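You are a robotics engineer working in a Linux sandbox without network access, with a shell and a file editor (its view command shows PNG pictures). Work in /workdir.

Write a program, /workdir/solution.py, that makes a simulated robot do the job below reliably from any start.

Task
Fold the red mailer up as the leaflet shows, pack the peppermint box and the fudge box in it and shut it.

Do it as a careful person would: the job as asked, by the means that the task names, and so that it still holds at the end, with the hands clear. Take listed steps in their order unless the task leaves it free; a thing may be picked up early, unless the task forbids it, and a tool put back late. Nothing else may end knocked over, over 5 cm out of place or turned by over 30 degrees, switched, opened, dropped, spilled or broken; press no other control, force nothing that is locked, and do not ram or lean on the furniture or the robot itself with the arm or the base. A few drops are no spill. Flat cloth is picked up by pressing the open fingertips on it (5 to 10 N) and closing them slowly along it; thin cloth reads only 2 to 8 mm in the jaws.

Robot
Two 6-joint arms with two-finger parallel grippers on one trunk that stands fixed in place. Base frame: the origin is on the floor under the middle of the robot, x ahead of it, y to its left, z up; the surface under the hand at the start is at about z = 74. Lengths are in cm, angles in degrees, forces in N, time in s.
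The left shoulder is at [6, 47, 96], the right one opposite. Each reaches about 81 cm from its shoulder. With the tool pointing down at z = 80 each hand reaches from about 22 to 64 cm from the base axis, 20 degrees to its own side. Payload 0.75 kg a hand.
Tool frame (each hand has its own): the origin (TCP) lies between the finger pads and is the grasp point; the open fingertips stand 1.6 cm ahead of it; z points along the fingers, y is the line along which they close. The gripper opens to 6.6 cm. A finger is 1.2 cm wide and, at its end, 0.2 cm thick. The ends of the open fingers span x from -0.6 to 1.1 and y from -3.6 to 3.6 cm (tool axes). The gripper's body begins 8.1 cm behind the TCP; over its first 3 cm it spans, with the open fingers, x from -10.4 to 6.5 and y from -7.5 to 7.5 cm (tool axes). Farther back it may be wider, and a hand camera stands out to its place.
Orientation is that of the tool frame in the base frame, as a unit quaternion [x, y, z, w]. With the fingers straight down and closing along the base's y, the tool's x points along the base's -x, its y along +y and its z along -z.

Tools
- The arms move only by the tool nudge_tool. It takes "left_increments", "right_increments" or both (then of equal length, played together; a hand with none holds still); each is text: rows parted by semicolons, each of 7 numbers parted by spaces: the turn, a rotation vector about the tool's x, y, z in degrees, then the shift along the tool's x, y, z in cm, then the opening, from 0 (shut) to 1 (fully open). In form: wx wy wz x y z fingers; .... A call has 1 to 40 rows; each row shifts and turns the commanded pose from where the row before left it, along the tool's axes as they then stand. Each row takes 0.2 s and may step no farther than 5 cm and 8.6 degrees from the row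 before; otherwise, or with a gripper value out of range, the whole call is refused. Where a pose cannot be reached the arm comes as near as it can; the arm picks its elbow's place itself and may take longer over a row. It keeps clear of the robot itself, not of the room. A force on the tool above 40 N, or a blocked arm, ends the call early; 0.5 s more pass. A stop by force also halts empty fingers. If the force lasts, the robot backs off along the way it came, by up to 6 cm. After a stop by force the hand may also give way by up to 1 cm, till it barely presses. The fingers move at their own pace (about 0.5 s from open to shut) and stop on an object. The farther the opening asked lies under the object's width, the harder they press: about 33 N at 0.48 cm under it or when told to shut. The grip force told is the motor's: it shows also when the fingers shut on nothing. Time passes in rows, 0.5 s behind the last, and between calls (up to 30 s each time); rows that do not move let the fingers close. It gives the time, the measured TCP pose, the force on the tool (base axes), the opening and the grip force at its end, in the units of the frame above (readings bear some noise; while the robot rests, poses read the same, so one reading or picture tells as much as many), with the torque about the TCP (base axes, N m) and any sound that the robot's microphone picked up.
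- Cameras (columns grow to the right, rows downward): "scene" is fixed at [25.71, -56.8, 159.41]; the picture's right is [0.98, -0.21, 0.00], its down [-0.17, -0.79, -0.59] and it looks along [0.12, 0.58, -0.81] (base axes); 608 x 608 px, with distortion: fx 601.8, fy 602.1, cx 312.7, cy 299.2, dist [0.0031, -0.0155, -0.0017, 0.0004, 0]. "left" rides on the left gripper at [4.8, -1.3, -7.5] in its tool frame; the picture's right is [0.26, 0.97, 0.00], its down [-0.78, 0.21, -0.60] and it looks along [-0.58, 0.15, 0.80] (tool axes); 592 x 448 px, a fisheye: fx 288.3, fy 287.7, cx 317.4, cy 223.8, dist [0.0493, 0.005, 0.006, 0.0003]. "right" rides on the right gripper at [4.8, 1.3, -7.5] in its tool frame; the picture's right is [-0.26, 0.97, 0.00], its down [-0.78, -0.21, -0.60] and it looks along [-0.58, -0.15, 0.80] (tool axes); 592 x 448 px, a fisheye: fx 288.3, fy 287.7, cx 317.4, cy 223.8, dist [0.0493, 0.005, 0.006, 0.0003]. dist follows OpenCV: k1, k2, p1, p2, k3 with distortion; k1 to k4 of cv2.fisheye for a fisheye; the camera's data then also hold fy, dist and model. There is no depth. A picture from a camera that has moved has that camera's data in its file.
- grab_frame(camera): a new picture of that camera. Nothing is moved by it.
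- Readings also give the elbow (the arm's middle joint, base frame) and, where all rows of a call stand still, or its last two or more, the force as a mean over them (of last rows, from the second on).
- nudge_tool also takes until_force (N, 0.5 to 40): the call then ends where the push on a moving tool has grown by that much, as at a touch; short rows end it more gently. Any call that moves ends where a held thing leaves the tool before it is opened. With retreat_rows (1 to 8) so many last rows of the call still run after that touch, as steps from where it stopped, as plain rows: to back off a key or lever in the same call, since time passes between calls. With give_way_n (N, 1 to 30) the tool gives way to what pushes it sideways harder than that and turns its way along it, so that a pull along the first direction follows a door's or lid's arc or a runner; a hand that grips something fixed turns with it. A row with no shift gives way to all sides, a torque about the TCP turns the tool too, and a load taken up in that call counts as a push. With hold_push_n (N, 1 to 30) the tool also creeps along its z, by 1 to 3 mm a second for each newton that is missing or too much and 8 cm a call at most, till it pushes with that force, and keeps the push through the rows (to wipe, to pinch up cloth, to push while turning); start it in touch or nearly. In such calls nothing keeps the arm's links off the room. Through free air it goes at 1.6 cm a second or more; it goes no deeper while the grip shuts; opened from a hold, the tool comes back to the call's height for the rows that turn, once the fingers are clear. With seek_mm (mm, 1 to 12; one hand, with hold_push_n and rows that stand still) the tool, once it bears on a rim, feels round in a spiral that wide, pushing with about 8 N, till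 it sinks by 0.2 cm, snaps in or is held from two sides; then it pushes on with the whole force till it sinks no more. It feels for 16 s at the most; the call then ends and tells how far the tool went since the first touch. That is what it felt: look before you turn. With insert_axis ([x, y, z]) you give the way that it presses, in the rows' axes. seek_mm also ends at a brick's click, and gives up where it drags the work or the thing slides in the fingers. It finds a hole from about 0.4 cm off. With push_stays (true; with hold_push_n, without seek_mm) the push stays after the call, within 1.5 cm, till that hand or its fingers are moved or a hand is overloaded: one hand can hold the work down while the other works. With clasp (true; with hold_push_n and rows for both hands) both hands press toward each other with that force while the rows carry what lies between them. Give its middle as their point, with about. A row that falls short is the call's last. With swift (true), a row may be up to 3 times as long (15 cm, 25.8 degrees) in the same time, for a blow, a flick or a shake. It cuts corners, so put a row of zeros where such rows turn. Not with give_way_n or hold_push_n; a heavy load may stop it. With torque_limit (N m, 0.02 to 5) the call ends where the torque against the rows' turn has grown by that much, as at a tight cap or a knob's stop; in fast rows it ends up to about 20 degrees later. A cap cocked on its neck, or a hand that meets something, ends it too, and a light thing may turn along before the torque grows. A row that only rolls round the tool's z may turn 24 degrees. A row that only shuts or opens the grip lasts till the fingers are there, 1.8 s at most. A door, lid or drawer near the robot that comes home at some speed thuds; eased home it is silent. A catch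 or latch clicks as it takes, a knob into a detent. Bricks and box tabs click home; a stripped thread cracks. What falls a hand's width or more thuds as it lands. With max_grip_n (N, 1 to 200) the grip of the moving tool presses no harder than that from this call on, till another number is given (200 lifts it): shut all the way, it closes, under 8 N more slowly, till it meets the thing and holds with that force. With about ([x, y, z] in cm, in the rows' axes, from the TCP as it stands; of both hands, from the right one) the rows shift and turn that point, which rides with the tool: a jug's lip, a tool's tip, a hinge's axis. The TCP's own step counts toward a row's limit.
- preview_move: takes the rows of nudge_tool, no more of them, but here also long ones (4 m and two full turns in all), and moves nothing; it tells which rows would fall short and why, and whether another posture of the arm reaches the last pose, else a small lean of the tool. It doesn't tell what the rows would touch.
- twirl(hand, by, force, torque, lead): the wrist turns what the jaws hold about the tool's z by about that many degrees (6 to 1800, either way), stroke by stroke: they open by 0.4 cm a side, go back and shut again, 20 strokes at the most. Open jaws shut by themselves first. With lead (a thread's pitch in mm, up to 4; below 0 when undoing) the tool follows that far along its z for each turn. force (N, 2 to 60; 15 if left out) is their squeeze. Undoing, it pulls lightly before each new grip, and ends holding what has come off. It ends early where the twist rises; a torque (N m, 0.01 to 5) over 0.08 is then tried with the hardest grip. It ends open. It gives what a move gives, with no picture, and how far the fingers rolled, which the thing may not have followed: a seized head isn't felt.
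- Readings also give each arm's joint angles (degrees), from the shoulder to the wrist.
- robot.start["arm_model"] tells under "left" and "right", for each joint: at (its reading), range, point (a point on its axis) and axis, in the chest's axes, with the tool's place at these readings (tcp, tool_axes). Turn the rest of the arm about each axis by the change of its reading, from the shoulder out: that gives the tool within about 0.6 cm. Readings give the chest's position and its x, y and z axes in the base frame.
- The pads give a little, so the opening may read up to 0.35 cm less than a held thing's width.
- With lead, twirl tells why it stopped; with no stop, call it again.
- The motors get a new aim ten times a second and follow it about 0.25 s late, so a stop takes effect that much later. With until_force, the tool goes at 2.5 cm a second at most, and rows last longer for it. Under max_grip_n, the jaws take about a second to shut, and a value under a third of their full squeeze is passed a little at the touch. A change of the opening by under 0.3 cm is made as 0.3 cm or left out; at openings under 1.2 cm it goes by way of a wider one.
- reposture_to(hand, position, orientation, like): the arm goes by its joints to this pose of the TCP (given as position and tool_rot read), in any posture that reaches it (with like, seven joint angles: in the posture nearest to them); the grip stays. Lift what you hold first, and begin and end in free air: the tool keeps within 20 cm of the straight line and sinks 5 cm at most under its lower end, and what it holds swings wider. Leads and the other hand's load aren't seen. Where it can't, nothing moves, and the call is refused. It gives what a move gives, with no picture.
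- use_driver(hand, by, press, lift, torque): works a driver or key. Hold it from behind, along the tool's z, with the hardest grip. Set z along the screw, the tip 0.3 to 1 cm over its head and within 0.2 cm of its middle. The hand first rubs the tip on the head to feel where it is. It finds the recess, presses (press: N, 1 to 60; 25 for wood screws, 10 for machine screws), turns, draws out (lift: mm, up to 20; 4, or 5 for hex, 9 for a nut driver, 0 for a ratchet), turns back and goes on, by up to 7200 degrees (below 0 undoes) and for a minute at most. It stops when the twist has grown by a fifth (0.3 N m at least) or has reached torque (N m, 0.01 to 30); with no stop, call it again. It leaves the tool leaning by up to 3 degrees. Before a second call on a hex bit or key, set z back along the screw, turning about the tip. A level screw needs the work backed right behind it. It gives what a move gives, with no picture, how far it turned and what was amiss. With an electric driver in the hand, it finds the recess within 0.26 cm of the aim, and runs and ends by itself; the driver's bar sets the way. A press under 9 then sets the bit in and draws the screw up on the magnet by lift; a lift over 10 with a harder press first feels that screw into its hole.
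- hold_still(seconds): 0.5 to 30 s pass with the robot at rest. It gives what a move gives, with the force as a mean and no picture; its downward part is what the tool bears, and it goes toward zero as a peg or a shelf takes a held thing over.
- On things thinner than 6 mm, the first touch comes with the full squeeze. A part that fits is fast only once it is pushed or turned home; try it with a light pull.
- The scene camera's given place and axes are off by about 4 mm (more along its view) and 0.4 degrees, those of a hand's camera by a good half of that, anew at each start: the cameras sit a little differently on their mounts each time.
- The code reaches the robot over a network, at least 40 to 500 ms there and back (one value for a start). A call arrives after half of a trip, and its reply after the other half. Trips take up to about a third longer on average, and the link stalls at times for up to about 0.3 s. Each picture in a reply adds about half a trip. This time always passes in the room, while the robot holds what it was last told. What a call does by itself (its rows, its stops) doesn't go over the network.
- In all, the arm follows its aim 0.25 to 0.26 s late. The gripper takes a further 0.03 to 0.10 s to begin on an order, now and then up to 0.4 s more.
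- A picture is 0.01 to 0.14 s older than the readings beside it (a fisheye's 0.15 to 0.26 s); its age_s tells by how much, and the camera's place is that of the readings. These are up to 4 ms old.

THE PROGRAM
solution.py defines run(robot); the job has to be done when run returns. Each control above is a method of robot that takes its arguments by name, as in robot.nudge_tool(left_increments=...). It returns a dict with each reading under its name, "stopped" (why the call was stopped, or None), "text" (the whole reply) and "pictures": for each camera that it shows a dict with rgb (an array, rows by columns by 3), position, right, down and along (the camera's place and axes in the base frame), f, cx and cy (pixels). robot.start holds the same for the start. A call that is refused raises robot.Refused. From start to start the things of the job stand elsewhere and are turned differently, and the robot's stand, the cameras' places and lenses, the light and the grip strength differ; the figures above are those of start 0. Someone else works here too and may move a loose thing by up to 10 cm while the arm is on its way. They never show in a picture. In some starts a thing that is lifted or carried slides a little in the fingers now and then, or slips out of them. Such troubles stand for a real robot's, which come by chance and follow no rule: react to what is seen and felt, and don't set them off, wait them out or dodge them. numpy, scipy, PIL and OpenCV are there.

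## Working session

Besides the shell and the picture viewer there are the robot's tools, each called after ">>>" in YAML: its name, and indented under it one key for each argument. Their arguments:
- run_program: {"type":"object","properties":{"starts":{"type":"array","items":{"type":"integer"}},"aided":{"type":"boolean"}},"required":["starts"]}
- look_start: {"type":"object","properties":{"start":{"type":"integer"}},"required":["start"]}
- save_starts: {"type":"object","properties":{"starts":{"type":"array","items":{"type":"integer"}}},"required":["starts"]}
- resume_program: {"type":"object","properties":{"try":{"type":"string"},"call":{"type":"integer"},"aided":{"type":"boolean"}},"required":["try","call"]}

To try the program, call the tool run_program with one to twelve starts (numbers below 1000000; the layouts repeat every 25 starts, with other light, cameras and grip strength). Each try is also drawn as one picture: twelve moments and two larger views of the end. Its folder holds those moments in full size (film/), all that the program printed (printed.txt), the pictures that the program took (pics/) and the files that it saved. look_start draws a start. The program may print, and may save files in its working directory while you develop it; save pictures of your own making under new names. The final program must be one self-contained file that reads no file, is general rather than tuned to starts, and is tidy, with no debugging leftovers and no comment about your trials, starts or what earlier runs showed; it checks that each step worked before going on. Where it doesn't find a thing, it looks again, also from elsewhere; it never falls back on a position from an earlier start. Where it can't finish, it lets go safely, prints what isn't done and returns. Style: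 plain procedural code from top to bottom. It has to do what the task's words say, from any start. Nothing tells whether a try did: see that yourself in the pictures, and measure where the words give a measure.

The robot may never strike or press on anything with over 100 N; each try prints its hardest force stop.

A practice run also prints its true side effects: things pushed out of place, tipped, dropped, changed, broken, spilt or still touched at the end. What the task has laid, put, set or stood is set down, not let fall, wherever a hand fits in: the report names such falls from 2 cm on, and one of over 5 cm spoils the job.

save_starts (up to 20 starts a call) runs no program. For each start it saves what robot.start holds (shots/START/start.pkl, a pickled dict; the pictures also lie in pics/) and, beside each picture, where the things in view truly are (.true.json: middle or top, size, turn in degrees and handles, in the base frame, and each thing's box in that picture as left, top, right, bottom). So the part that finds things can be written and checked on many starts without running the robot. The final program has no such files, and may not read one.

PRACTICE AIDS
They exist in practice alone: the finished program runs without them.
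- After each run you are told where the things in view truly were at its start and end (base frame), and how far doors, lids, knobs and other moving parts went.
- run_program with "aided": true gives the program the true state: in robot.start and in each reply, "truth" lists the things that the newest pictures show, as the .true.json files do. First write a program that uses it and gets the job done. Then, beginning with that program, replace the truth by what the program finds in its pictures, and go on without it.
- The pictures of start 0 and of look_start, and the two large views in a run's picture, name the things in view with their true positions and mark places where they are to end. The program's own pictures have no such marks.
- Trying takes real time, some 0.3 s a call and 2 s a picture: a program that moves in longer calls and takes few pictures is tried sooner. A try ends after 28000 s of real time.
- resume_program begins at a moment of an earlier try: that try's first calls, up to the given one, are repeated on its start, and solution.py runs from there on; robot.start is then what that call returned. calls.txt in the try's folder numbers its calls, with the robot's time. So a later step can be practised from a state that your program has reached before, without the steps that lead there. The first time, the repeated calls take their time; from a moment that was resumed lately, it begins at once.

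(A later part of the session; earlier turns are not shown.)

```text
start 115: the program ran to its end; ended at 1160 s after 481 calls; force stops 0; side effects: none; picture: runs/082_start115/film.png
truly, at the start (base frame, cm): red mailer middle [35.5, -8.2, 74.1], turned -69.0 degrees; peppermint box middle [45.3, 34.8, 74.8], turned -130.0 degrees; red mailer inside top [35.9, -8.1, 74.3], turned -69.0 degrees; fudge box middle [52.9, -36.2, 74.9], turned 13.0 degrees; red mailer right outer wall middle [40.2, -20.3, 74.1], turned to -0.0 degrees (shut 90.0, open 0.0); red mailer left wall top middle [29.5, 7.1, 74.1], turned to 0.0 degrees (shut 90.0, open 0.0); red mailer left back ear middle [39.2, 6.1, 74.1], turned to 0.0 degrees (shut 90.0, open 0.0); red mailer left inner wall middle [28.2, 10.3, 74.1], turned to 0.0 degrees (shut 90.0, open 0.0); red mailer right wall top middle [41.5, -23.6, 74.1], turned to 0.0 degrees (shut 90.0, open 0.0); red mailer left outer wall middle [30.8, 3.9, 74.1], turned to -0.0 degrees (shut 90.0, open 0.0); red mailer right inner wall middle [42.8, -26.8, 74.1], turned to 0.0 degrees (shut 90.0, open 0.0); red mailer right front ear middle [31.8, -22.6, 74.1], turned to -0.0 degrees (shut 90.0, open 0.0); red mailer right back ear middle [47.9, -16.2, 74.1], turned to 0.0 degrees (shut 90.0, open 0.0); red mailer left lid wing middle [47.8, 8.4, 74.1], turned to 0.0 degrees (shut 90.0, open 0.0); red mailer left front ear middle [23.1, -0.2, 74.1], turned to -0.0 degrees (shut 90.0, open 0.0); red mailer front wall middle [27.3, -11.4, 74.1], turned to 0.0 degrees (shut 90.0, open 0.0)
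truly, at the end (base frame, cm): red mailer right wall top middle [38.8, -10.5, 80.5], turned to 87.5 degrees (shut 90.0, open 0.0); red mailer left wall top middle [38.9, 8.5, 80.4], turned to 91.9 degrees (shut 90.0, open 0.0); red mailer right outer wall middle [38.8, -10.9, 77.3], turned to 89.6 degrees (shut 90.0, open 0.0); red mailer right inner wall middle [38.8, -10.2, 77.4], turned to 91.9 degrees (shut 90.0, open 0.0); red mailer right lid wing middle [38.9, -9.3, 78.1], turned to 99.6 degrees (shut 90.0, open 0.0); red mailer left outer wall middle [38.9, 8.8, 77.3], turned to 89.6 degrees (shut 90.0, open 0.0); red mailer left inner wall middle [38.9, 8.1, 77.3], turned to 87.5 degrees (shut 90.0, open 0.0); red mailer left lid wing middle [38.9, 7.2, 78.2], turned to 103.0 degrees (shut 90.0, open 0.0); red mailer lid middle [38.9, -1.0, 80.4], turned to 89.9 degrees (shut 90.0, open 0.0); red mailer tuck flap middle [33.5, -1.0, 77.6], turned to 89.7 degrees (shut 90.0, open 0.0); red mailer front wall middle [33.2, -1.0, 77.3], turned to 90.1 degrees (shut 90.0, open 0.0)
truly, parts that move: red mailer right outer wall turns from 90 (shut) to 0 (open) degrees: -0 at the start, -0 to 90.8 on the way, 89.6 at the end; red mailer left wall top turns from 90 (shut) to 0 (open) degrees: 0 at the start, -0.1 to 98.9 on the way, 91.9 at the end; red mailer left back ear turns from 90 (shut) to 0 (open) degrees: 0 at the start, 0 to 172 on the way, 89.5 at the end; red mailer left inner wall turns from 90 (shut) to 0 (open) degrees: 0 at the start, 0 to 107.5 on the way, 87.5 at the end; red mailer right wall top turns from 90 (shut) to 0 (open) degrees: 0 at the start, 0 to 96.4 on the way, 87.5 at the end; red mailer left outer wall turns from 90 (shut)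 to 0 (open) degrees: -0 at the start, -0 to 90.5 on the way, 89.6 at the end; red mailer right inner wall turns from 90 (shut) to 0 (open) degrees: 0 at the start, 0 to 109.3 on the way, 91.9 at the end; red mailer right front ear turns from 90 (shut) to 0 (open) degrees: -0 at the start, -25.8 to 172 on the way, 89.5 at the end
The mailer is folded, packed and shut.

start 116: the program ran to its end; ended at 1537 s after 566 calls; force stops 0; side effects: none; picture: runs/082_start116/film.png
truly, at the start (base frame, cm): red mailer middle [32.5, -5.1, 74.1], turned -118.0 degrees; peppermint box middle [49.8, 25.4, 74.8], turned 111.0 degrees; red mailer inside top [32.9, -5.3, 74.3], turned -118.0 degrees; fudge box middle [46.8, -32.9, 74.9], turned -81.0 degrees; red mailer left front ear middle [30.5, 9.6, 74.1], turned to -0.0 degrees (shut 90.0, open 0.0); red mailer left outer wall middle [38.6, 6.4, 74.1], turned to -0.0 degrees (shut 90.0, open 0.0); red mailer left wall top middle [40.3, 9.5, 74.1], turned to 0.0 degrees (shut 90.0, open 0.0); red mailer left inner wall middle [41.9, 12.5, 74.1], turned to 0.0 degrees (shut 90.0, open 0.0); red mailer front wall middle [24.8, -0.9, 74.1], turned to 0.0 degrees (shut 90.0, open 0.0); red mailer left back ear middle [45.8, 1.4, 74.1], turned to 0.0 degrees (shut 90.0, open 0.0); red mailer right outer wall middle [26.4, -16.5, 74.1], turned to -0.0 degrees (shut 90.0, open 0.0); red mailer right front ear middle [19.2, -11.6, 74.1], turned to -0.0 degrees (shut 90.0, open 0.0); red mailer right wall top middle [24.7, -19.6, 74.1], turned to 0.0 degrees (shut 90.0, open 0.0); red mailer back wall middle [40.3, -9.2, 74.1], turned to -0.0 degrees (shut 90.0, open 0.0); red mailer right inner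 wall middle [23.1, -22.6, 74.1], turned to 0.0 degrees (shut 90.0, open 0.0); red mailer right back ear middle [34.5, -19.7, 74.1], turned to 0.0 degrees (shut 90.0, open 0.0)
truly, at the end (base frame, cm): red mailer right wall top middle [36.8, -9.1, 80.5], turned to 89.6 degrees (shut 90.0, open 0.0); red mailer left wall top middle [36.9, 10.0, 80.5], turned to 88.2 degrees (shut 90.0, open 0.0); red mailer right outer wall middle [36.8, -9.4, 77.3], turned to 89.6 degrees (shut 90.0, open 0.0); red mailer right inner wall middle [36.8, -8.7, 77.4], turned to 89.7 degrees (shut 90.0, open 0.0); red mailer left outer wall middle [36.9, 10.3, 77.3], turned to 89.6 degrees (shut 90.0, open 0.0); red mailer right lid wing middle [36.9, -7.8, 77.9], turned to 100.9 degrees (shut 90.0, open 0.0); red mailer left inner wall middle [36.9, 9.6, 77.4], turned to 91.1 degrees (shut 90.0, open 0.0); red mailer left lid wing middle [36.9, 8.6, 78.0], turned to 103.2 degrees (shut 90.0, open 0.0); red mailer lid middle [36.8, 0.5, 80.2], turned to 91.3 degrees (shut 90.0, open 0.0); red mailer front wall middle [31.1, 0.5, 77.3], turned to 89.2 degrees (shut 90.0, open 0.0); red mailer tuck flap middle [31.4, 0.5, 77.2], turned to 88.3 degrees (shut 90.0, open 0.0); red mailer back wall middle [42.4, 0.4, 77.3], turned to 91.1 degrees (shut 90.0, open 0.0)
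truly, parts that move: red mailer left front ear turns from 90 (shut) to 0 (open) degrees: -0 at the start, -24.8 to 172 on the way, 89.5 at the end; red mailer left outer wall turns from 90 (shut) to 0 (open) degrees: -0 at the start, -0 to 90.7 on the way, 89.6 at the end; red mailer left wall top turns from 90 (shut) to 0 (open) degrees: 0 at the start, 0 to 98.4 on the way, 88.2 at the end; red mailer left inner wall turns from 90 (shut) to 0 (open) degrees: 0 at the start, 0 to 109.3 on the way, 91.1 at the end; red mailer front wall turns from 90 (shut) to 0 (open) degrees: 0 at the start, 0 to 146.9 on the way, 89.2 at the end; red mailer left back ear turns from 90 (shut) to 0 (open) degrees: 0 at the start, -0.1 to 172 on the way, 89.5 at the end; red mailer right outer wall turns from 90 (shut) to 0 (open) degrees: -0 at the start, -0 to 91 on the way, 89.6 at the end; red mailer right front ear turns from 90 (shut) to 0 (open) degrees: -0 at the start, -24.8 to 172 on the way, 89.6 at the end
The mailer is folded, packed and shut.

start 117: the program ran to its end; ended at 1142 s after 462 calls; force stops 0; side effects: none; picture: runs/082_start117/film.png
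truly, at the start (base frame, cm): red mailer middle [32.5, -5.6, 74.1], turned -109.0 degrees; peppermint box middle [37.2, 38.2, 74.8], turned 143.0 degrees; red mailer inside top [32.9, -5.8, 74.3], turned -109.0 degrees; fudge box middle [34.5, -39.0, 74.9], turned 150.0 degrees; red mailer right lid wing middle [45.3, -21.9, 74.1], turned to 0.0 degrees (shut 90.0, open 0.0); red mailer right back ear middle [36.6, -19.8, 74.1], turned to 0.0 degrees (shut 90.0, open 0.0); red mailer left wall top middle [38.0, 9.9, 74.1], turned to 0.0 degrees (shut 90.0, open 0.0); red mailer left outer wall middle [36.8, 6.6, 74.1], turned to -0.0 degrees (shut 90.0, open 0.0); red mailer left inner wall middle [39.1, 13.1, 74.1], turned to 0.0 degrees (shut 90.0, open 0.0); red mailer left front ear middle [28.3, 8.6, 74.1], turned to -0.0 degrees (shut 90.0, open 0.0); red mailer left back ear middle [44.7, 2.8, 74.1], turned to 0.0 degrees (shut 90.0, open 0.0); red mailer lid middle [48.9, -11.5, 74.1], turned to -0.0 degrees (shut 90.0, open 0.0); red mailer tuck flap middle [56.7, -14.2, 74.1], turned to -0.0 degrees (shut 90.0, open 0.0); red mailer right inner wall middle [25.8, -24.4, 74.1], turned to 0.0 degrees (shut 90.0, open 0.0); red mailer right wall top middle [27.0, -21.2, 74.1], turned to 0.0 degrees (shut 90.0, open 0.0); red mailer right outer wall middle [28.1, -17.9, 74.1], turned to -0.0 degrees (shut 90.0, open 0.0)
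truly, at the end (base frame, cm): red mailer middle [38.7, -0.8, 74.1], turned -90.0 degrees; red mailer right wall top middle [38.7, -10.3, 80.5], turned to 89.1 degrees (shut 90.0, open 0.0); red mailer left wall top middle [38.8, 8.7, 80.5], turned to 90.1 degrees (shut 90.0, open 0.0); red mailer right outer wall middle [38.7, -10.7, 77.3], turned to 89.6 degrees (shut 90.0, open 0.0); red mailer right lid wing middle [38.6, -9.1, 78.4], turned to 99.9 degrees (shut 90.0, open 0.0); red mailer left outer wall middle [38.8, 9.0, 77.3], turned to 89.6 degrees (shut 90.0, open 0.0); red mailer left inner wall middle [38.8, 8.3, 77.4], turned to 89.2 degrees (shut 90.0, open 0.0); red mailer left lid wing middle [38.7, 6.9, 78.6], turned to 115.2 degrees (shut 90.0, open 0.0); red mailer lid middle [38.8, -0.8, 80.7], turned to 86.6 degrees (shut 90.0, open 0.0); red mailer tuck flap middle [33.3, -0.8, 78.1], turned to 92.9 degrees (shut 90.0, open 0.0); red mailer front wall middle [33.1, -0.8, 77.3], turned to 89.2 degrees (shut 90.0, open 0.0); red mailer back wall middle [44.3, -0.8, 77.3], turned to 91.2 degrees (shut 90.0, open 0.0)
truly, parts that move: red mailer right lid wing turns from 90 (shut) to 0 (open) degrees: 0 at the start, 0 to 172 on the way, 99.9 at the end; red mailer right back ear turns from 90 (shut) to 0 (open) degrees: 0 at the start, -0.1 to 172 on the way, 89.5 at the end; red mailer left wall top turns from 90 (shut) to 0 (open) degrees: 0 at the start, 0 to 98.9 on the way, 90.1 at the end; red mailer left outer wall turns from 90 (shut) to 0 (open) degrees: -0 at the start, -0 to 90.6 on the way, 89.6 at the end; red mailer left inner wall turns from 90 (shut) to 0 (open) degrees: 0 at the start, 0 to 108.7 on the way, 89.2 at the end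; red mailer left front ear turns from 90 (shut) to 0 (open) degrees: -0 at the start, -25 to 172 on the way, 89.5 at the end; red mailer left back ear turns from 90 (shut) to 0 (open) degrees: 0 at the start, 0 to 172 on the way, 89.5 at the end; red mailer lid turns from 90 (shut) to 0 (open) degrees: -0 at the start, -3 to 87 on the way, 86.6 at the end
The mailer is folded, packed and shut.

start 118: the program ran to its end; ended at 1359 s after 518 calls; force stops 0; side effects: none; picture: runs/082_start118/film.png
truly, at the start (base frame, cm): red mailer middle [26.7, 2.4, 74.1], turned -66.0 degrees; peppermint box middle [47.8, 40.5, 74.8], turned 7.0 degrees; red mailer inside top [27.1, 2.6, 74.3], turned -66.0 degrees; fudge box middle [52.3, -30.0, 74.9], turned 149.0 degrees; red mailer right inner wall middle [34.8, -15.8, 74.1], turned to 0.0 degrees (shut 90.0, open 0.0); red mailer right wall top middle [33.4, -12.7, 74.1], turned to 0.0 degrees (shut 90.0, open 0.0); red mailer right outer wall middle [32.0, -9.5, 74.1], turned to -0.0 degrees (shut 90.0, open 0.0); red mailer right back ear middle [39.5, -5.0, 74.1], turned to 0.0 degrees (shut 90.0, open 0.0); red mailer right front ear middle [23.7, -12.1, 74.1], turned to -0.0 degrees (shut 90.0, open 0.0); red mailer right lid wing middle [47.2, -0.6, 74.1], turned to 0.0 degrees (shut 90.0, open 0.0); red mailer back wall middle [34.8, 6.0, 74.1], turned to -0.0 degrees (shut 90.0, open 0.0); red mailer front wall middle [18.7, -1.1, 74.1], turned to 0.0 degrees (shut 90.0, open 0.0); red mailer left outer wall middle [21.5, 14.3, 74.1], turned to -0.0 degrees (shut 90.0, open 0.0); red mailer left back ear middle [29.8, 16.9, 74.1], turned to 0.0 degrees (shut 90.0, open 0.0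); red mailer lid middle [42.7, 9.5, 74.1], turned to -0.0 degrees (shut 90.0, open 0.0); red mailer left wall top middle [20.1, 17.5, 74.1], turned to 0.0 degrees (shut 90.0, open 0.0)
truly, at the end (base frame, cm): red mailer right wall top middle [38.1, -9.5, 80.5], turned to 88.5 degrees (shut 90.0, open 0.0); red mailer left wall top middle [38.1, 9.5, 80.5], turned to 88.8 degrees (shut 90.0, open 0.0); red mailer right outer wall middle [38.1, -9.8, 77.3], turned to 89.6 degrees (shut 90.0, open 0.0); red mailer left outer wall middle [38.1, 9.9, 77.3], turned to 89.6 degrees (shut 90.0, open 0.0); red mailer right inner wall middle [38.1, -9.1, 77.4], turned to 90.9 degrees (shut 90.0, open 0.0); red mailer left inner wall middle [38.1, 9.1, 77.4], turned to 90.6 degrees (shut 90.0, open 0.0); red mailer right lid wing middle [38.2, -8.3, 77.9], turned to 100.4 degrees (shut 90.0, open 0.0); red mailer left lid wing middle [38.2, 8.2, 78.0], turned to 103.2 degrees (shut 90.0, open 0.0); red mailer lid middle [38.2, 0.0, 80.2], turned to 91.4 degrees (shut 90.0, open 0.0); red mailer front wall middle [32.4, 0.0, 77.3], turned to 89.5 degrees (shut 90.0, open 0.0); red mailer tuck flap middle [32.7, 0.0, 77.2], turned to 88.2 degrees (shut 90.0, open 0.0); red mailer back wall middle [43.7, 0.0, 77.3], turned to 90.9 degrees (shut 90.0, open 0.0)
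truly, parts that move: red mailer right inner wall turns from 90 (shut) to 0 (open) degrees: 0 at the start, 0 to 109.8 on the way, 90.9 at the end; red mailer right wall top turns from 90 (shut) to 0 (open) degrees: 0 at the start, -0.1 to 91.6 on the way, 88.5 at the end; red mailer right outer wall turns from 90 (shut) to 0 (open) degrees: -0 at the start, -0.5 to 91.7 on the way, 89.6 at the end; red mailer right back ear turns from 90 (shut) to 0 (open) degrees: 0 at the start, -0.1 to 171.9 on the way, 89.5 at the end; red mailer right front ear turns from 90 (shut) to 0 (open) degrees: -0 at the start, -16.4 to 172 on the way, 89.5 at the end; red mailer right lid wing turns from 90 (shut) to 0 (open) degrees: 0 at the start, 0 to 172 on the way, 100.4 at the end; red mailer back wall turns from 90 (shut) to 0 (open) degrees: -0 at the start, -0 to 91 on the way, 90.9 at the end; red mailer front wall turns from 90 (shut) to 0 (open) degrees: 0 at the start, 0 to 143.8 on the way, 89.5 at the end
The mailer is folded, packed and shut.

start 119: the program ran to its end; ended at 1152 s after 479 calls; force stops 0; side effects: none; picture: runs/082_start119/film.png
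truly, at the start (base frame, cm): red mailer middle [31.6, 7.1, 74.1], turned -109.0 degrees; peppermint box middle [38.3, 47.4, 74.8], turned -6.0 degrees; red mailer inside top [31.9, 7.0, 74.3], turned -109.0 degrees; fudge box middle [43.9, -38.4, 74.9], turned 65.0 degrees; red mailer right back ear middle [35.8, -7.0, 74.1], turned to 0.0 degrees (shut 90.0, open 0.0); red mailer right outer wall middle [27.3, -5.1, 74.1], turned to -0.0 degrees (shut 90.0, open 0.0); red mailer right wall top middle [26.2, -8.4, 74.1], turned to 0.0 degrees (shut 90.0, open 0.0); red mailer right lid wing middle [44.5, -9.0, 74.1], turned to 0.0 degrees (shut 90.0, open 0.0); red mailer right inner wall middle [25.1, -11.7, 74.1], turned to 0.0 degrees (shut 90.0, open 0.0); red mailer back wall middle [39.9, 4.3, 74.1], turned to -0.0 degrees (shut 90.0, open 0.0); red mailer left inner wall middle [38.1, 26.0, 74.1], turned to 0.0 degrees (shut 90.0, open 0.0); red mailer left wall top middle [36.9, 22.7, 74.1], turned to 0.0 degrees (shut 90.0, open 0.0); red mailer right front ear middle [19.5, -1.4, 74.1], turned to -0.0 degrees (shut 90.0, open 0.0); red mailer lid middle [48.1, 1.4, 74.1], turned to -0.0 degrees (shut 90.0, open 0.0); red mailer left outer wall middle [35.8, 19.4, 74.1], turned to -0.0 degrees (shut 90.0, open 0.0); red mailer left back ear middle [43.7, 15.7, 74.1], turned to 0.0 degrees (shut 90.0, open 0.0)
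truly, at the end (base frame, cm): red mailer left wall top middle [37.7, 9.7, 80.4], turned to 91.9 degrees (shut 90.0, open 0.0); red mailer right wall top middle [37.3, -9.4, 80.4], turned to 90.6 degrees (shut 90.0, open 0.0); red mailer left outer wall middle [37.7, 10.0, 77.3], turned to 89.6 degrees (shut 90.0, open 0.0); red mailer left inner wall middle [37.6, 9.3, 77.3], turned to 87.4 degrees (shut 90.0, open 0.0); red mailer right outer wall middle [37.3, -9.7, 77.3], turned to 89.6 degrees (shut 90.0, open 0.0); red mailer left lid wing middle [37.7, 8.3, 78.0], turned to 103.0 degrees (shut 90.0, open 0.0); red mailer right inner wall middle [37.3, -9.0, 77.3], turned to 88.7 degrees (shut 90.0, open 0.0); red mailer right lid wing middle [37.4, -8.2, 77.9], turned to 99.8 degrees (shut 90.0, open 0.0); red mailer lid middle [37.5, 0.1, 80.2], turned to 91.4 degrees (shut 90.0, open 0.0); red mailer front wall middle [31.8, 0.2, 77.3], turned to 89.4 degrees (shut 90.0, open 0.0); red mailer tuck flap middle [32.1, 0.2, 77.2], turned to 88.2 degrees (shut 90.0, open 0.0); red mailer back wall middle [43.1, 0.0, 77.3], turned to 90.9 degrees (shut 90.0, open 0.0)
truly, parts that move: red mailer right back ear turns from 90 (shut) to 0 (open) degrees: 0 at the start, -0.1 to 172 on the way, 89.5 at the end; red mailer right outer wall turns from 90 (shut) to 0 (open) degrees: -0 at the start, -0 to 90.8 on the way, 89.6 at the end; red mailer right wall top turns from 90 (shut) to 0 (open) degrees: 0 at the start, -0.1 to 98.8 on the way, 90.6 at the end; red mailer right lid wing turns from 90 (shut) to 0 (open) degrees: 0 at the start, 0 to 172 on the way, 99.8 at the end; red mailer right inner wall turns from 90 (shut) to 0 (open) degrees: 0 at the start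, 0 to 109.6 on the way, 88.7 at the end; red mailer back wall turns from 90 (shut) to 0 (open) degrees: -0 at the start, -0 to 91.2 on the way, 90.9 at the end; red mailer left inner wall turns from 90 (shut) to 0 (open) degrees: 0 at the start, 0 to 109.3 on the way, 87.4 at the end; red mailer left wall top turns from 90 (shut) to 0 (open) degrees: 0 at the start, 0 to 99 on the way, 91.9 at the end
The mailer is folded, packed and shut.

start 120: the program ran to its end; ended at 1163 s after 477 calls; force stops 0; side effects: none; picture: runs/082_start120/film.png
truly, at the start (base frame, cm): red mailer middle [29.0, -4.7, 74.1], turned -75.0 degrees; peppermint box middle [33.4, 33.4, 74.8], turned 53.0 degrees; red mailer inside top [29.4, -4.6, 74.3], turned -75.0 degrees; fudge box middle [29.1, -46.6, 74.9], turned 76.0 degrees; red mailer left back ear middle [34.3, 9.1, 74.1], turned to 0.0 degrees (shut 90.0, open 0.0); red mailer back wall middle [37.5, -2.5, 74.1], turned to -0.0 degrees (shut 90.0, open 0.0); red mailer left lid wing middle [43.1, 10.4, 74.1], turned to 0.0 degrees (shut 90.0, open 0.0); red mailer left outer wall middle [25.7, 7.9, 74.1], turned to -0.0 degrees (shut 90.0, open 0.0); red mailer left wall top middle [24.8, 11.2, 74.1], turned to 0.0 degrees (shut 90.0, open 0.0); red mailer lid middle [45.9, -0.3, 74.1], turned to -0.0 degrees (shut 90.0, open 0.0); red mailer left inner wall middle [23.9, 14.5, 74.1], turned to 0.0 degrees (shut 90.0, open 0.0); red mailer left front ear middle [17.6, 4.7, 74.1], turned to -0.0 degrees (shut 90.0, open 0.0); red mailer right wall top middle [33.2, -20.6, 74.1], turned to 0.0 degrees (shut 90.0, open 0.0); red mailer right outer wall middle [32.3, -17.3, 74.1], turned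 to -0.0 degrees (shut 90.0, open 0.0); red mailer right inner wall middle [34.1, -24.0, 74.1], turned to 0.0 degrees (shut 90.0, open 0.0); red mailer right back ear middle [40.4, -14.1, 74.1], turned to 0.0 degrees (shut 90.0, open 0.0)
truly, at the end (base frame, cm): red mailer middle [39.0, 0.1, 74.1], turned -93.0 degrees; red mailer left wall top middle [39.5, 9.6, 80.5], turned to 88.5 degrees (shut 90.0, open 0.0); red mailer right wall top middle [38.5, -9.4, 80.5], turned to 88.0 degrees (shut 90.0, open 0.0); red mailer left outer wall middle [39.5, 9.9, 77.3], turned to 89.6 degrees (shut 90.0, open 0.0); red mailer right outer wall middle [38.5, -9.7, 77.3], turned to 89.6 degrees (shut 90.0, open 0.0); red mailer left inner wall middle [39.4, 9.2, 77.4], turned to 90.8 degrees (shut 90.0, open 0.0); red mailer right inner wall middle [38.6, -9.0, 77.4], turned to 91.3 degrees (shut 90.0, open 0.0); red mailer left lid wing middle [39.5, 8.3, 78.0], turned to 103.1 degrees (shut 90.0, open 0.0); red mailer right lid wing middle [38.7, -8.2, 77.9], turned to 99.8 degrees (shut 90.0, open 0.0); red mailer front wall middle [33.3, 0.4, 77.3], turned to 89.4 degrees (shut 90.0, open 0.0); red mailer tuck flap middle [33.6, 0.4, 77.2], turned to 88.1 degrees (shut 90.0, open 0.0); red mailer lid middle [39.1, 0.1, 80.2], turned to 91.5 degrees (shut 90.0, open 0.0); red mailer back wall middle [44.6, -0.2, 77.3], turned to 90.9 degrees (shut 90.0, open 0.0)
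truly, parts that move: red mailer left back ear turns from 90 (shut) to 0 (open) degrees: 0 at the start, -0.1 to 170.5 on the way, 89.5 at the end; red mailer back wall turns from 90 (shut) to 0 (open) degrees: -0 at the start, -0 to 91.2 on the way, 90.9 at the end; red mailer left lid wing turns from 90 (shut) to 0 (open) degrees: 0 at the start, 0 to 172 on the way, 103.1 at the end; red mailer left outer wall turns from 90 (shut) to 0 (open) degrees: -0 at the start, -0 to 90.4 on the way, 89.6 at the end; red mailer left wall top turns from 90 (shut) to 0 (open) degrees: 0 at the start, -0.1 to 99 on the way, 88.5 at the end; red mailer lid turns from 90 (shut) to 0 (open) degrees: -0 at the start, -2 to 91.5 on the way, 91.5 at the end; red mailer left inner wall turns from 90 (shut) to 0 (open) degrees: 0 at the start, 0 to 109.3 on the way, 90.8 at the end; red mailer left front ear turns from 90 (shut) to 0 (open) degrees: -0 at the start, -23.7 to 172 on the way, 89.5 at the end
The mailer is folded, packed and shut.

start 121: the program ran to its end; ended at 1176 s after 475 calls; force stops 0; side effects: none; picture: runs/082_start121/film.png
truly, at the start (base frame, cm): red mailer middle [34.5, -4.3, 74.1], turned -108.0 degrees; peppermint box middle [50.7, 25.2, 74.8], turned -5.0 degrees; red mailer inside top [34.9, -4.4, 74.3], turned -108.0 degrees; fudge box middle [41.9, -41.1, 74.9], turned 161.0 degrees; red mailer left outer wall middle [38.5, 8.0, 74.1], turned to -0.0 degrees (shut 90.0, open 0.0); red mailer left front ear middle [30.0, 9.8, 74.1], turned to -0.0 degrees (shut 90.0, open 0.0); red mailer left wall top middle [39.6, 11.4, 74.1], turned to 0.0 degrees (shut 90.0, open 0.0); red mailer left inner wall middle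 [40.7, 14.6, 74.1], turned to 0.0 degrees (shut 90.0, open 0.0); red mailer left back ear middle [46.5, 4.4, 74.1], turned to 0.0 degrees (shut 90.0, open 0.0); red mailer front wall middle [26.2, -1.6, 74.1], turned to 0.0 degrees (shut 90.0, open 0.0); red mailer right back ear middle [39.1, -18.4, 74.1], turned to 0.0 degrees (shut 90.0, open 0.0); red mailer right wall top middle [29.4, -20.0, 74.1], turned to 0.0 degrees (shut 90.0, open 0.0); red mailer right inner wall middle [28.4, -23.3, 74.1], turned to 0.0 degrees (shut 90.0, open 0.0); red mailer back wall middle [42.9, -7.1, 74.1], turned to -0.0 degrees (shut 90.0, open 0.0); red mailer right outer wall middle [30.5, -16.7, 74.1], turned to -0.0 degrees (shut 90.0, open 0.0); red mailer right lid wing middle [47.7, -20.2, 74.1], turned to 0.0 degrees (shut 90.0, open 0.0)
truly, at the end (base frame, cm): red mailer right wall top middle [37.8, -9.6, 80.4], turned to 92.1 degrees (shut 90.0, open 0.0); red mailer left wall top middle [37.9, 9.4, 80.4], turned to 91.6 degrees (shut 90.0, open 0.0); red mailer right outer wall middle [37.8, -10.0, 77.3], turned to 89.6 degrees (shut 90.0, open 0.0); red mailer left outer wall middle [37.9, 9.7, 77.3], turned to 89.6 degrees (shut 90.0, open 0.0); red mailer right inner wall middle [37.8, -9.3, 77.3], turned to 87.3 degrees (shut 90.0, open 0.0); red mailer left inner wall middle [37.9, 9.0, 77.3], turned to 87.8 degrees (shut 90.0, open 0.0); red mailer right lid wing middle [37.9, -8.4, 77.9], turned to 100.0 degrees (shut 90.0, open 0.0); red mailer left lid wing middle [38.0, 8.1, 78.0], turned to 103.1 degrees (shut 90.0, open 0.0); red mailer lid middle [37.9, -0.1, 80.2], turned to 91.5 degrees (shut 90.0, open 0.0); red mailer front wall middle [32.2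, -0.1, 77.3], turned to 89.4 degrees (shut 90.0, open 0.0); red mailer tuck flap middle [32.5, -0.1, 77.2], turned to 88.1 degrees (shut 90.0, open 0.0); red mailer back wall middle [43.5, -0.1, 77.3], turned to 90.9 degrees (shut 90.0, open 0.0)
truly, parts that move: red mailer left outer wall turns from 90 (shut) to 0 (open) degrees: -0 at the start, -0 to 90.6 on the way, 89.6 at the end; red mailer left front ear turns from 90 (shut) to 0 (open) degrees: -0 at the start, -26.1 to 172 on the way, 89.5 at the end; red mailer left wall top turns from 90 (shut) to 0 (open) degrees: 0 at the start, 0 to 98.7 on the way, 91.6 at the end; red mailer left inner wall turns from 90 (shut) to 0 (open) degrees: 0 at the start, 0 to 109.3 on the way, 87.8 at the end; red mailer left back ear turns from 90 (shut) to 0 (open) degrees: 0 at the start, -0.1 to 172 on the way, 89.5 at the end; red mailer front wall turns from 90 (shut) to 0 (open) degrees: 0 at the start, 0 to 147.3 on the way, 89.4 at the end; red mailer right back ear turns from 90 (shut) to 0 (open) degrees: 0 at the start, -0.1 to 172 on the way, 89.5 at the end; red mailer right wall top turns from 90 (shut) to 0 (open) degrees: 0 at the start, 0 to 98.5 on the way, 92.1 at the end
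The mailer is folded, packed and shut.

start 122: the program ran to its end; ended at 1210 s after 490 calls; force stops 0; side effects: none; picture: runs/082_start122/film.png
truly, at the start (base frame, cm): red mailer middle [37.0, 1.9, 74.1], turned -124.0 degrees; peppermint box middle [44.7, 35.5, 74.8], turned 37.0 degrees; red mailer inside top [37.4, 1.7, 74.3], turned -124.0 degrees; fudge box middle [35.9, -36.9, 74.9], turned -146.0 degrees; red mailer left front ear middle [36.5, 16.7, 74.1], turned to -0.0 degrees (shut 90.0, open 0.0); red mailer front wall middle [29.8, 6.8, 74.1], turned to 0.0 degrees (shut 90.0, open 0.0); red mailer left outer wall middle [44.3, 12.7, 74.1], turned to -0.0 degrees (shut 90.0, open 0.0); red mailer left wall top middle [46.2, 15.6, 74.1], turned to 0.0 degrees (shut 90.0, open 0.0); red mailer left inner wall middle [48.2, 18.4, 74.1], turned to 0.0 degrees (shut 90.0, open 0.0); red mailer right wall top middle [27.8, -11.8, 74.1], turned to 0.0 degrees (shut 90.0, open 0.0); red mailer right inner wall middle [25.9, -14.6, 74.1], turned to 0.0 degrees (shut 90.0, open 0.0); red mailer right outer wall middle [29.8, -8.9, 74.1], turned to -0.0 degrees (shut 90.0, open 0.0); red mailer left back ear middle [50.9, 7.0, 74.1], turned to 0.0 degrees (shut 90.0, open 0.0); red mailer right front ear middle [23.1, -3.2, 74.1], turned to -0.0 degrees (shut 90.0, open 0.0); red mailer back wall middle [44.3, -3.0, 74.1], turned to -0.0 degrees (shut 90.0, open 0.0); red mailer right back ear middle [37.5, -12.9, 74.1], turned to 0.0 degrees (shut 90.0, open 0.0)
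truly, at the end (base frame, cm): red mailer right wall top middle [37.3, -9.9, 80.5], turned to 89.0 degrees (shut 90.0, open 0.0); red mailer left wall top middle [37.4, 9.2, 80.5], turned to 89.3 degrees (shut 90.0, open 0.0); red mailer right outer wall middle [37.3, -10.2, 77.3], turned to 89.6 degrees (shut 90.0, open 0.0); red mailer left outer wall middle [37.4, 9.5, 77.3], turned to 89.6 degrees (shut 90.0, open 0.0); red mailer right inner wall middle [37.3, -9.5, 77.4], turned to 90.3 degrees (shut 90.0, open 0.0); red mailer left inner wall middle [37.4, 8.8, 77.4], turned to 90.0 degrees (shut 90.0, open 0.0); red mailer right lid wing middle [37.4, -8.6, 77.9], turned to 100.0 degrees (shut 90.0, open 0.0); red mailer left lid wing middle [37.5, 7.8, 78.0], turned to 103.2 degrees (shut 90.0, open 0.0); red mailer lid middle [37.4, -0.4, 80.2], turned to 91.5 degrees (shut 90.0, open 0.0); red mailer front wall middle [31.7, -0.3, 77.3], turned to 89.5 degrees (shut 90.0, open 0.0); red mailer tuck flap middle [32.0, -0.3, 77.2], turned to 88.1 degrees (shut 90.0, open 0.0); red mailer back wall middle [42.9, -0.4, 77.3], turned to 90.9 degrees (shut 90.0, open 0.0)
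truly, parts that move: red mailer left front ear turns from 90 (shut) to 0 (open) degrees: -0 at the start, -23.6 to 172 on the way, 89.5 at the end; red mailer front wall turns from 90 (shut) to 0 (open) degrees: 0 at the start, 0 to 146.5 on the way, 89.5 at the end; red mailer left outer wall turns from 90 (shut) to 0 (open) degrees: -0 at the start, -0 to 90.6 on the way, 89.6 at the end; red mailer left wall top turns from 90 (shut) to 0 (open) degrees: 0 at the start, 0 to 98.6 on the way, 89.3 at the end; red mailer left inner wall turns from 90 (shut) to 0 (open) degrees: 0 at the start, 0 to 109.6 on the way, 90 at the end; red mailer right wall top turns from 90 (shut) to 0 (open) degrees: 0 at the start, 0 to 97.4 on the way, 89 at the end; red mailer right inner wall turns from 90 (shut) to 0 (open) degrees: 0 at the start, 0 to 109.6 on the way, 90.3 at the end; red mailer right outer wall turns from 90 (shut) to 0 (open) degrees: -0 at the start, -0 to 91 on the way, 89.6 at the end
The mailer is folded, packed and shut.

start 123: the program ran to its end; ended at 1304 s after 478 calls; force stops 0; side effects: none; picture: runs/082_start123/film.png
truly, at the start (base frame, cm): red mailer middle [36.5, -3.9, 74.1], turned -121.0 degrees; peppermint box middle [49.6, 34.3, 74.8], turned -177.0 degrees; red mailer inside top [36.8, -4.1, 74.3], turned -121.0 degrees; fudge box middle [51.7, -36.4, 74.9], turned -45.0 degrees; red mailer left front ear middle [35.1, 10.8, 74.1], turned to -0.0 degrees (shut 90.0, open 0.0); red mailer left outer wall middle [43.1, 7.3, 74.1], turned to -0.0 degrees (shut 90.0, open 0.0); red mailer front wall middle [28.9, 0.6, 74.1], turned to 0.0 degrees (shut 90.0, open 0.0); red mailer right lid wing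 middle [45.9, -22.3, 74.1], turned to 0.0 degrees (shut 90.0, open 0.0); red mailer left wall top middle [44.9, 10.3, 74.1], turned to 0.0 degrees (shut 90.0, open 0.0); red mailer left inner wall middle [46.6, 13.2, 74.1], turned to 0.0 degrees (shut 90.0, open 0.0); red mailer right back ear middle [37.8, -18.6, 74.1], turned to 0.0 degrees (shut 90.0, open 0.0); red mailer left back ear middle [50.0, 2.0, 74.1], turned to 0.0 degrees (shut 90.0, open 0.0); red mailer lid middle [51.5, -12.8, 74.1], turned to -0.0 degrees (shut 90.0, open 0.0); red mailer tuck flap middle [58.6, -17.0, 74.1], turned to -0.0 degrees (shut 90.0, open 0.0); red mailer right wall top middle [28.0, -18.1, 74.1], turned to 0.0 degrees (shut 90.0, open 0.0); red mailer right outer wall middle [29.8, -15.1, 74.1], turned to -0.0 degrees (shut 90.0, open 0.0)
truly, at the end (base frame, cm): red mailer left wall top middle [37.4, 9.6, 80.5], turned to 88.9 degrees (shut 90.0, open 0.0); red mailer right wall top middle [37.4, -9.4, 80.5], turned to 88.6 degrees (shut 90.0, open 0.0); red mailer left outer wall middle [37.4, 10.0, 77.3], turned to 89.6 degrees (shut 90.0, open 0.0); red mailer right outer wall middle [37.4, -9.7, 77.3], turned to 89.6 degrees (shut 90.0, open 0.0); red mailer left inner wall middle [37.4, 9.3, 77.4], turned to 90.5 degrees (shut 90.0, open 0.0); red mailer right inner wall middle [37.4, -9.0, 77.4], turned to 90.8 degrees (shut 90.0, open 0.0); red mailer left lid wing middle [37.5, 8.3, 78.0], turned to 103.2 degrees (shut 90.0, open 0.0); red mailer right lid wing middle [37.5, -8.2, 77.9], turned to 100.7 degrees (shut 90.0, open 0.0); red mailer lid middle [37.5, 0.1, 80.2], turned to 91.5 degrees (shut 90.0, open 0.0); red mailer front wall middle [31.7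, 0.1, 77.3], turned to 89.4 degrees (shut 90.0, open 0.0); red mailer tuck flap middle [32.0, 0.1, 77.2], turned to 88.1 degrees (shut 90.0, open 0.0); red mailer back wall middle [43.0, 0.1, 77.3], turned to 90.9 degrees (shut 90.0, open 0.0)
truly, parts that move: red mailer left front ear turns from 90 (shut) to 0 (open) degrees: -0 at the start, -26.1 to 172 on the way, 89.5 at the end; red mailer left outer wall turns from 90 (shut) to 0 (open) degrees: -0 at the start, -0 to 90.6 on the way, 89.6 at the end; red mailer front wall turns from 90 (shut) to 0 (open) degrees: 0 at the start, 0 to 147.3 on the way, 89.4 at the end; red mailer right lid wing turns from 90 (shut) to 0 (open) degrees: 0 at the start, 0 to 172 on the way, 100.7 at the end; red mailer left wall top turns from 90 (shut) to 0 (open) degrees: 0 at the start, 0 to 98.5 on the way, 88.9 at the end; red mailer left inner wall turns from 90 (shut) to 0 (open) degrees: 0 at the start, 0 to 110.2 on the way, 90.5 at the end; red mailer right back ear turns from 90 (shut) to 0 (open) degrees: 0 at the start, -0.1 to 172 on the way, 89.5 at the end; red mailer left back ear turns from 90 (shut) to 0 (open) degrees: 0 at the start, -0.1 to 171.7 on the way, 89.5 at the end
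The mailer is folded, packed and shut.
```

```bash
cd /workdir; tail -60 runs/082_start113/calls.txt | tr '\n' ';' | cut -c1-2200; echo; ls runs/082_start113/pics | grep png | tail -40 | tr '\n' ' '; ls runs/082_start113/film
```

```text
394 932.0 s nudge_tool;395 937.6 s nudge_tool;396 939.7 s nudge_tool;397 940.6 s nudge_tool;398 941.4 s nudge_tool;399 947.3 s nudge_tool;400 948.1 s nudge_tool;401 950.2 s nudge_tool;402 951.9 s nudge_tool;403 957.7 s nudge_tool;404 961.6 s nudge_tool;405 962.8 s hold_still;406 962.9 s grab_frame;407 965.9 s nudge_tool;408 966.7 s nudge_tool;409 968.1 s nudge_tool;410 976.8 s nudge_tool;411 979.7 s nudge_tool;412 995.3 s hold_still;413 999.6 s nudge_tool;414 1000.6 s nudge_tool;415 1002.8 s nudge_tool;416 1004.2 s nudge_tool;417 1005.3 s hold_still;418 1005.5 s grab_frame;419 1007.0 s nudge_tool;420 1009.0 s nudge_tool;421 1010.7 s nudge_tool;422 1019.0 s nudge_tool;423 1021.7 s nudge_tool;424 1022.5 s nudge_tool;425 1023.4 s nudge_tool;426 1029.3 s nudge_tool;427 1031.1 s nudge_tool;428 1036.6 s nudge_tool;429 1037.9 s nudge_tool;430 1038.7 s nudge_tool;431 1039.8 s nudge_tool;432 1042.2 s nudge_tool;433 1044.5 s nudge_tool;434 1046.4 s nudge_tool;435 1051.9 s nudge_tool;436 1053.1 s nudge_tool;437 1054.0 s nudge_tool;438 1055.2 s nudge_tool;439 1057.7 s nudge_tool;440 1060.0 s nudge_tool;441 1061.8 s nudge_tool;442 1067.3 s nudge_tool;443 1068.4 s nudge_tool;444 1069.2 s nudge_tool;445 1070.5 s nudge_tool;446 1073.0 s nudge_tool;447 1074.0 s nudge_tool;448 1075.7 s nudge_tool;449 1076.6 s nudge_tool;450 1077.7 s nudge_tool;451 1079.3 s nudge_tool;452 1080.7 s nudge_tool;453 1085.3 s nudge_tool;

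061_right.png 076_left.png 077_right.png 089_left.png 090_right.png 103_left.png 104_right.png 134_left.png 135_right.png 164_left.png 165_right.png 187_left.png 212_right.png 223_left.png 236_left.png 247_right.png 249_right.png 253_right.png 255_right.png 268_right.png 270_right.png 291_right.png 306_right.png 317_left.png 330_left.png 343_left.png 364_left.png 379_left.png 386_left.png 392_left.png 399_right.png 404_left.png 411_left.png 416_right.png 421_right.png 428_left.png 433_right.png 441_right.png 454_left.png 467_left.png 00_0s.png
01_38s.png
02_63s.png
03_113s.png
04_160s.png
05_237s.png
06_320s.png
07_486s.png
08_669s.png
09_833s.png
10_977s.png
11_1085s.png
```

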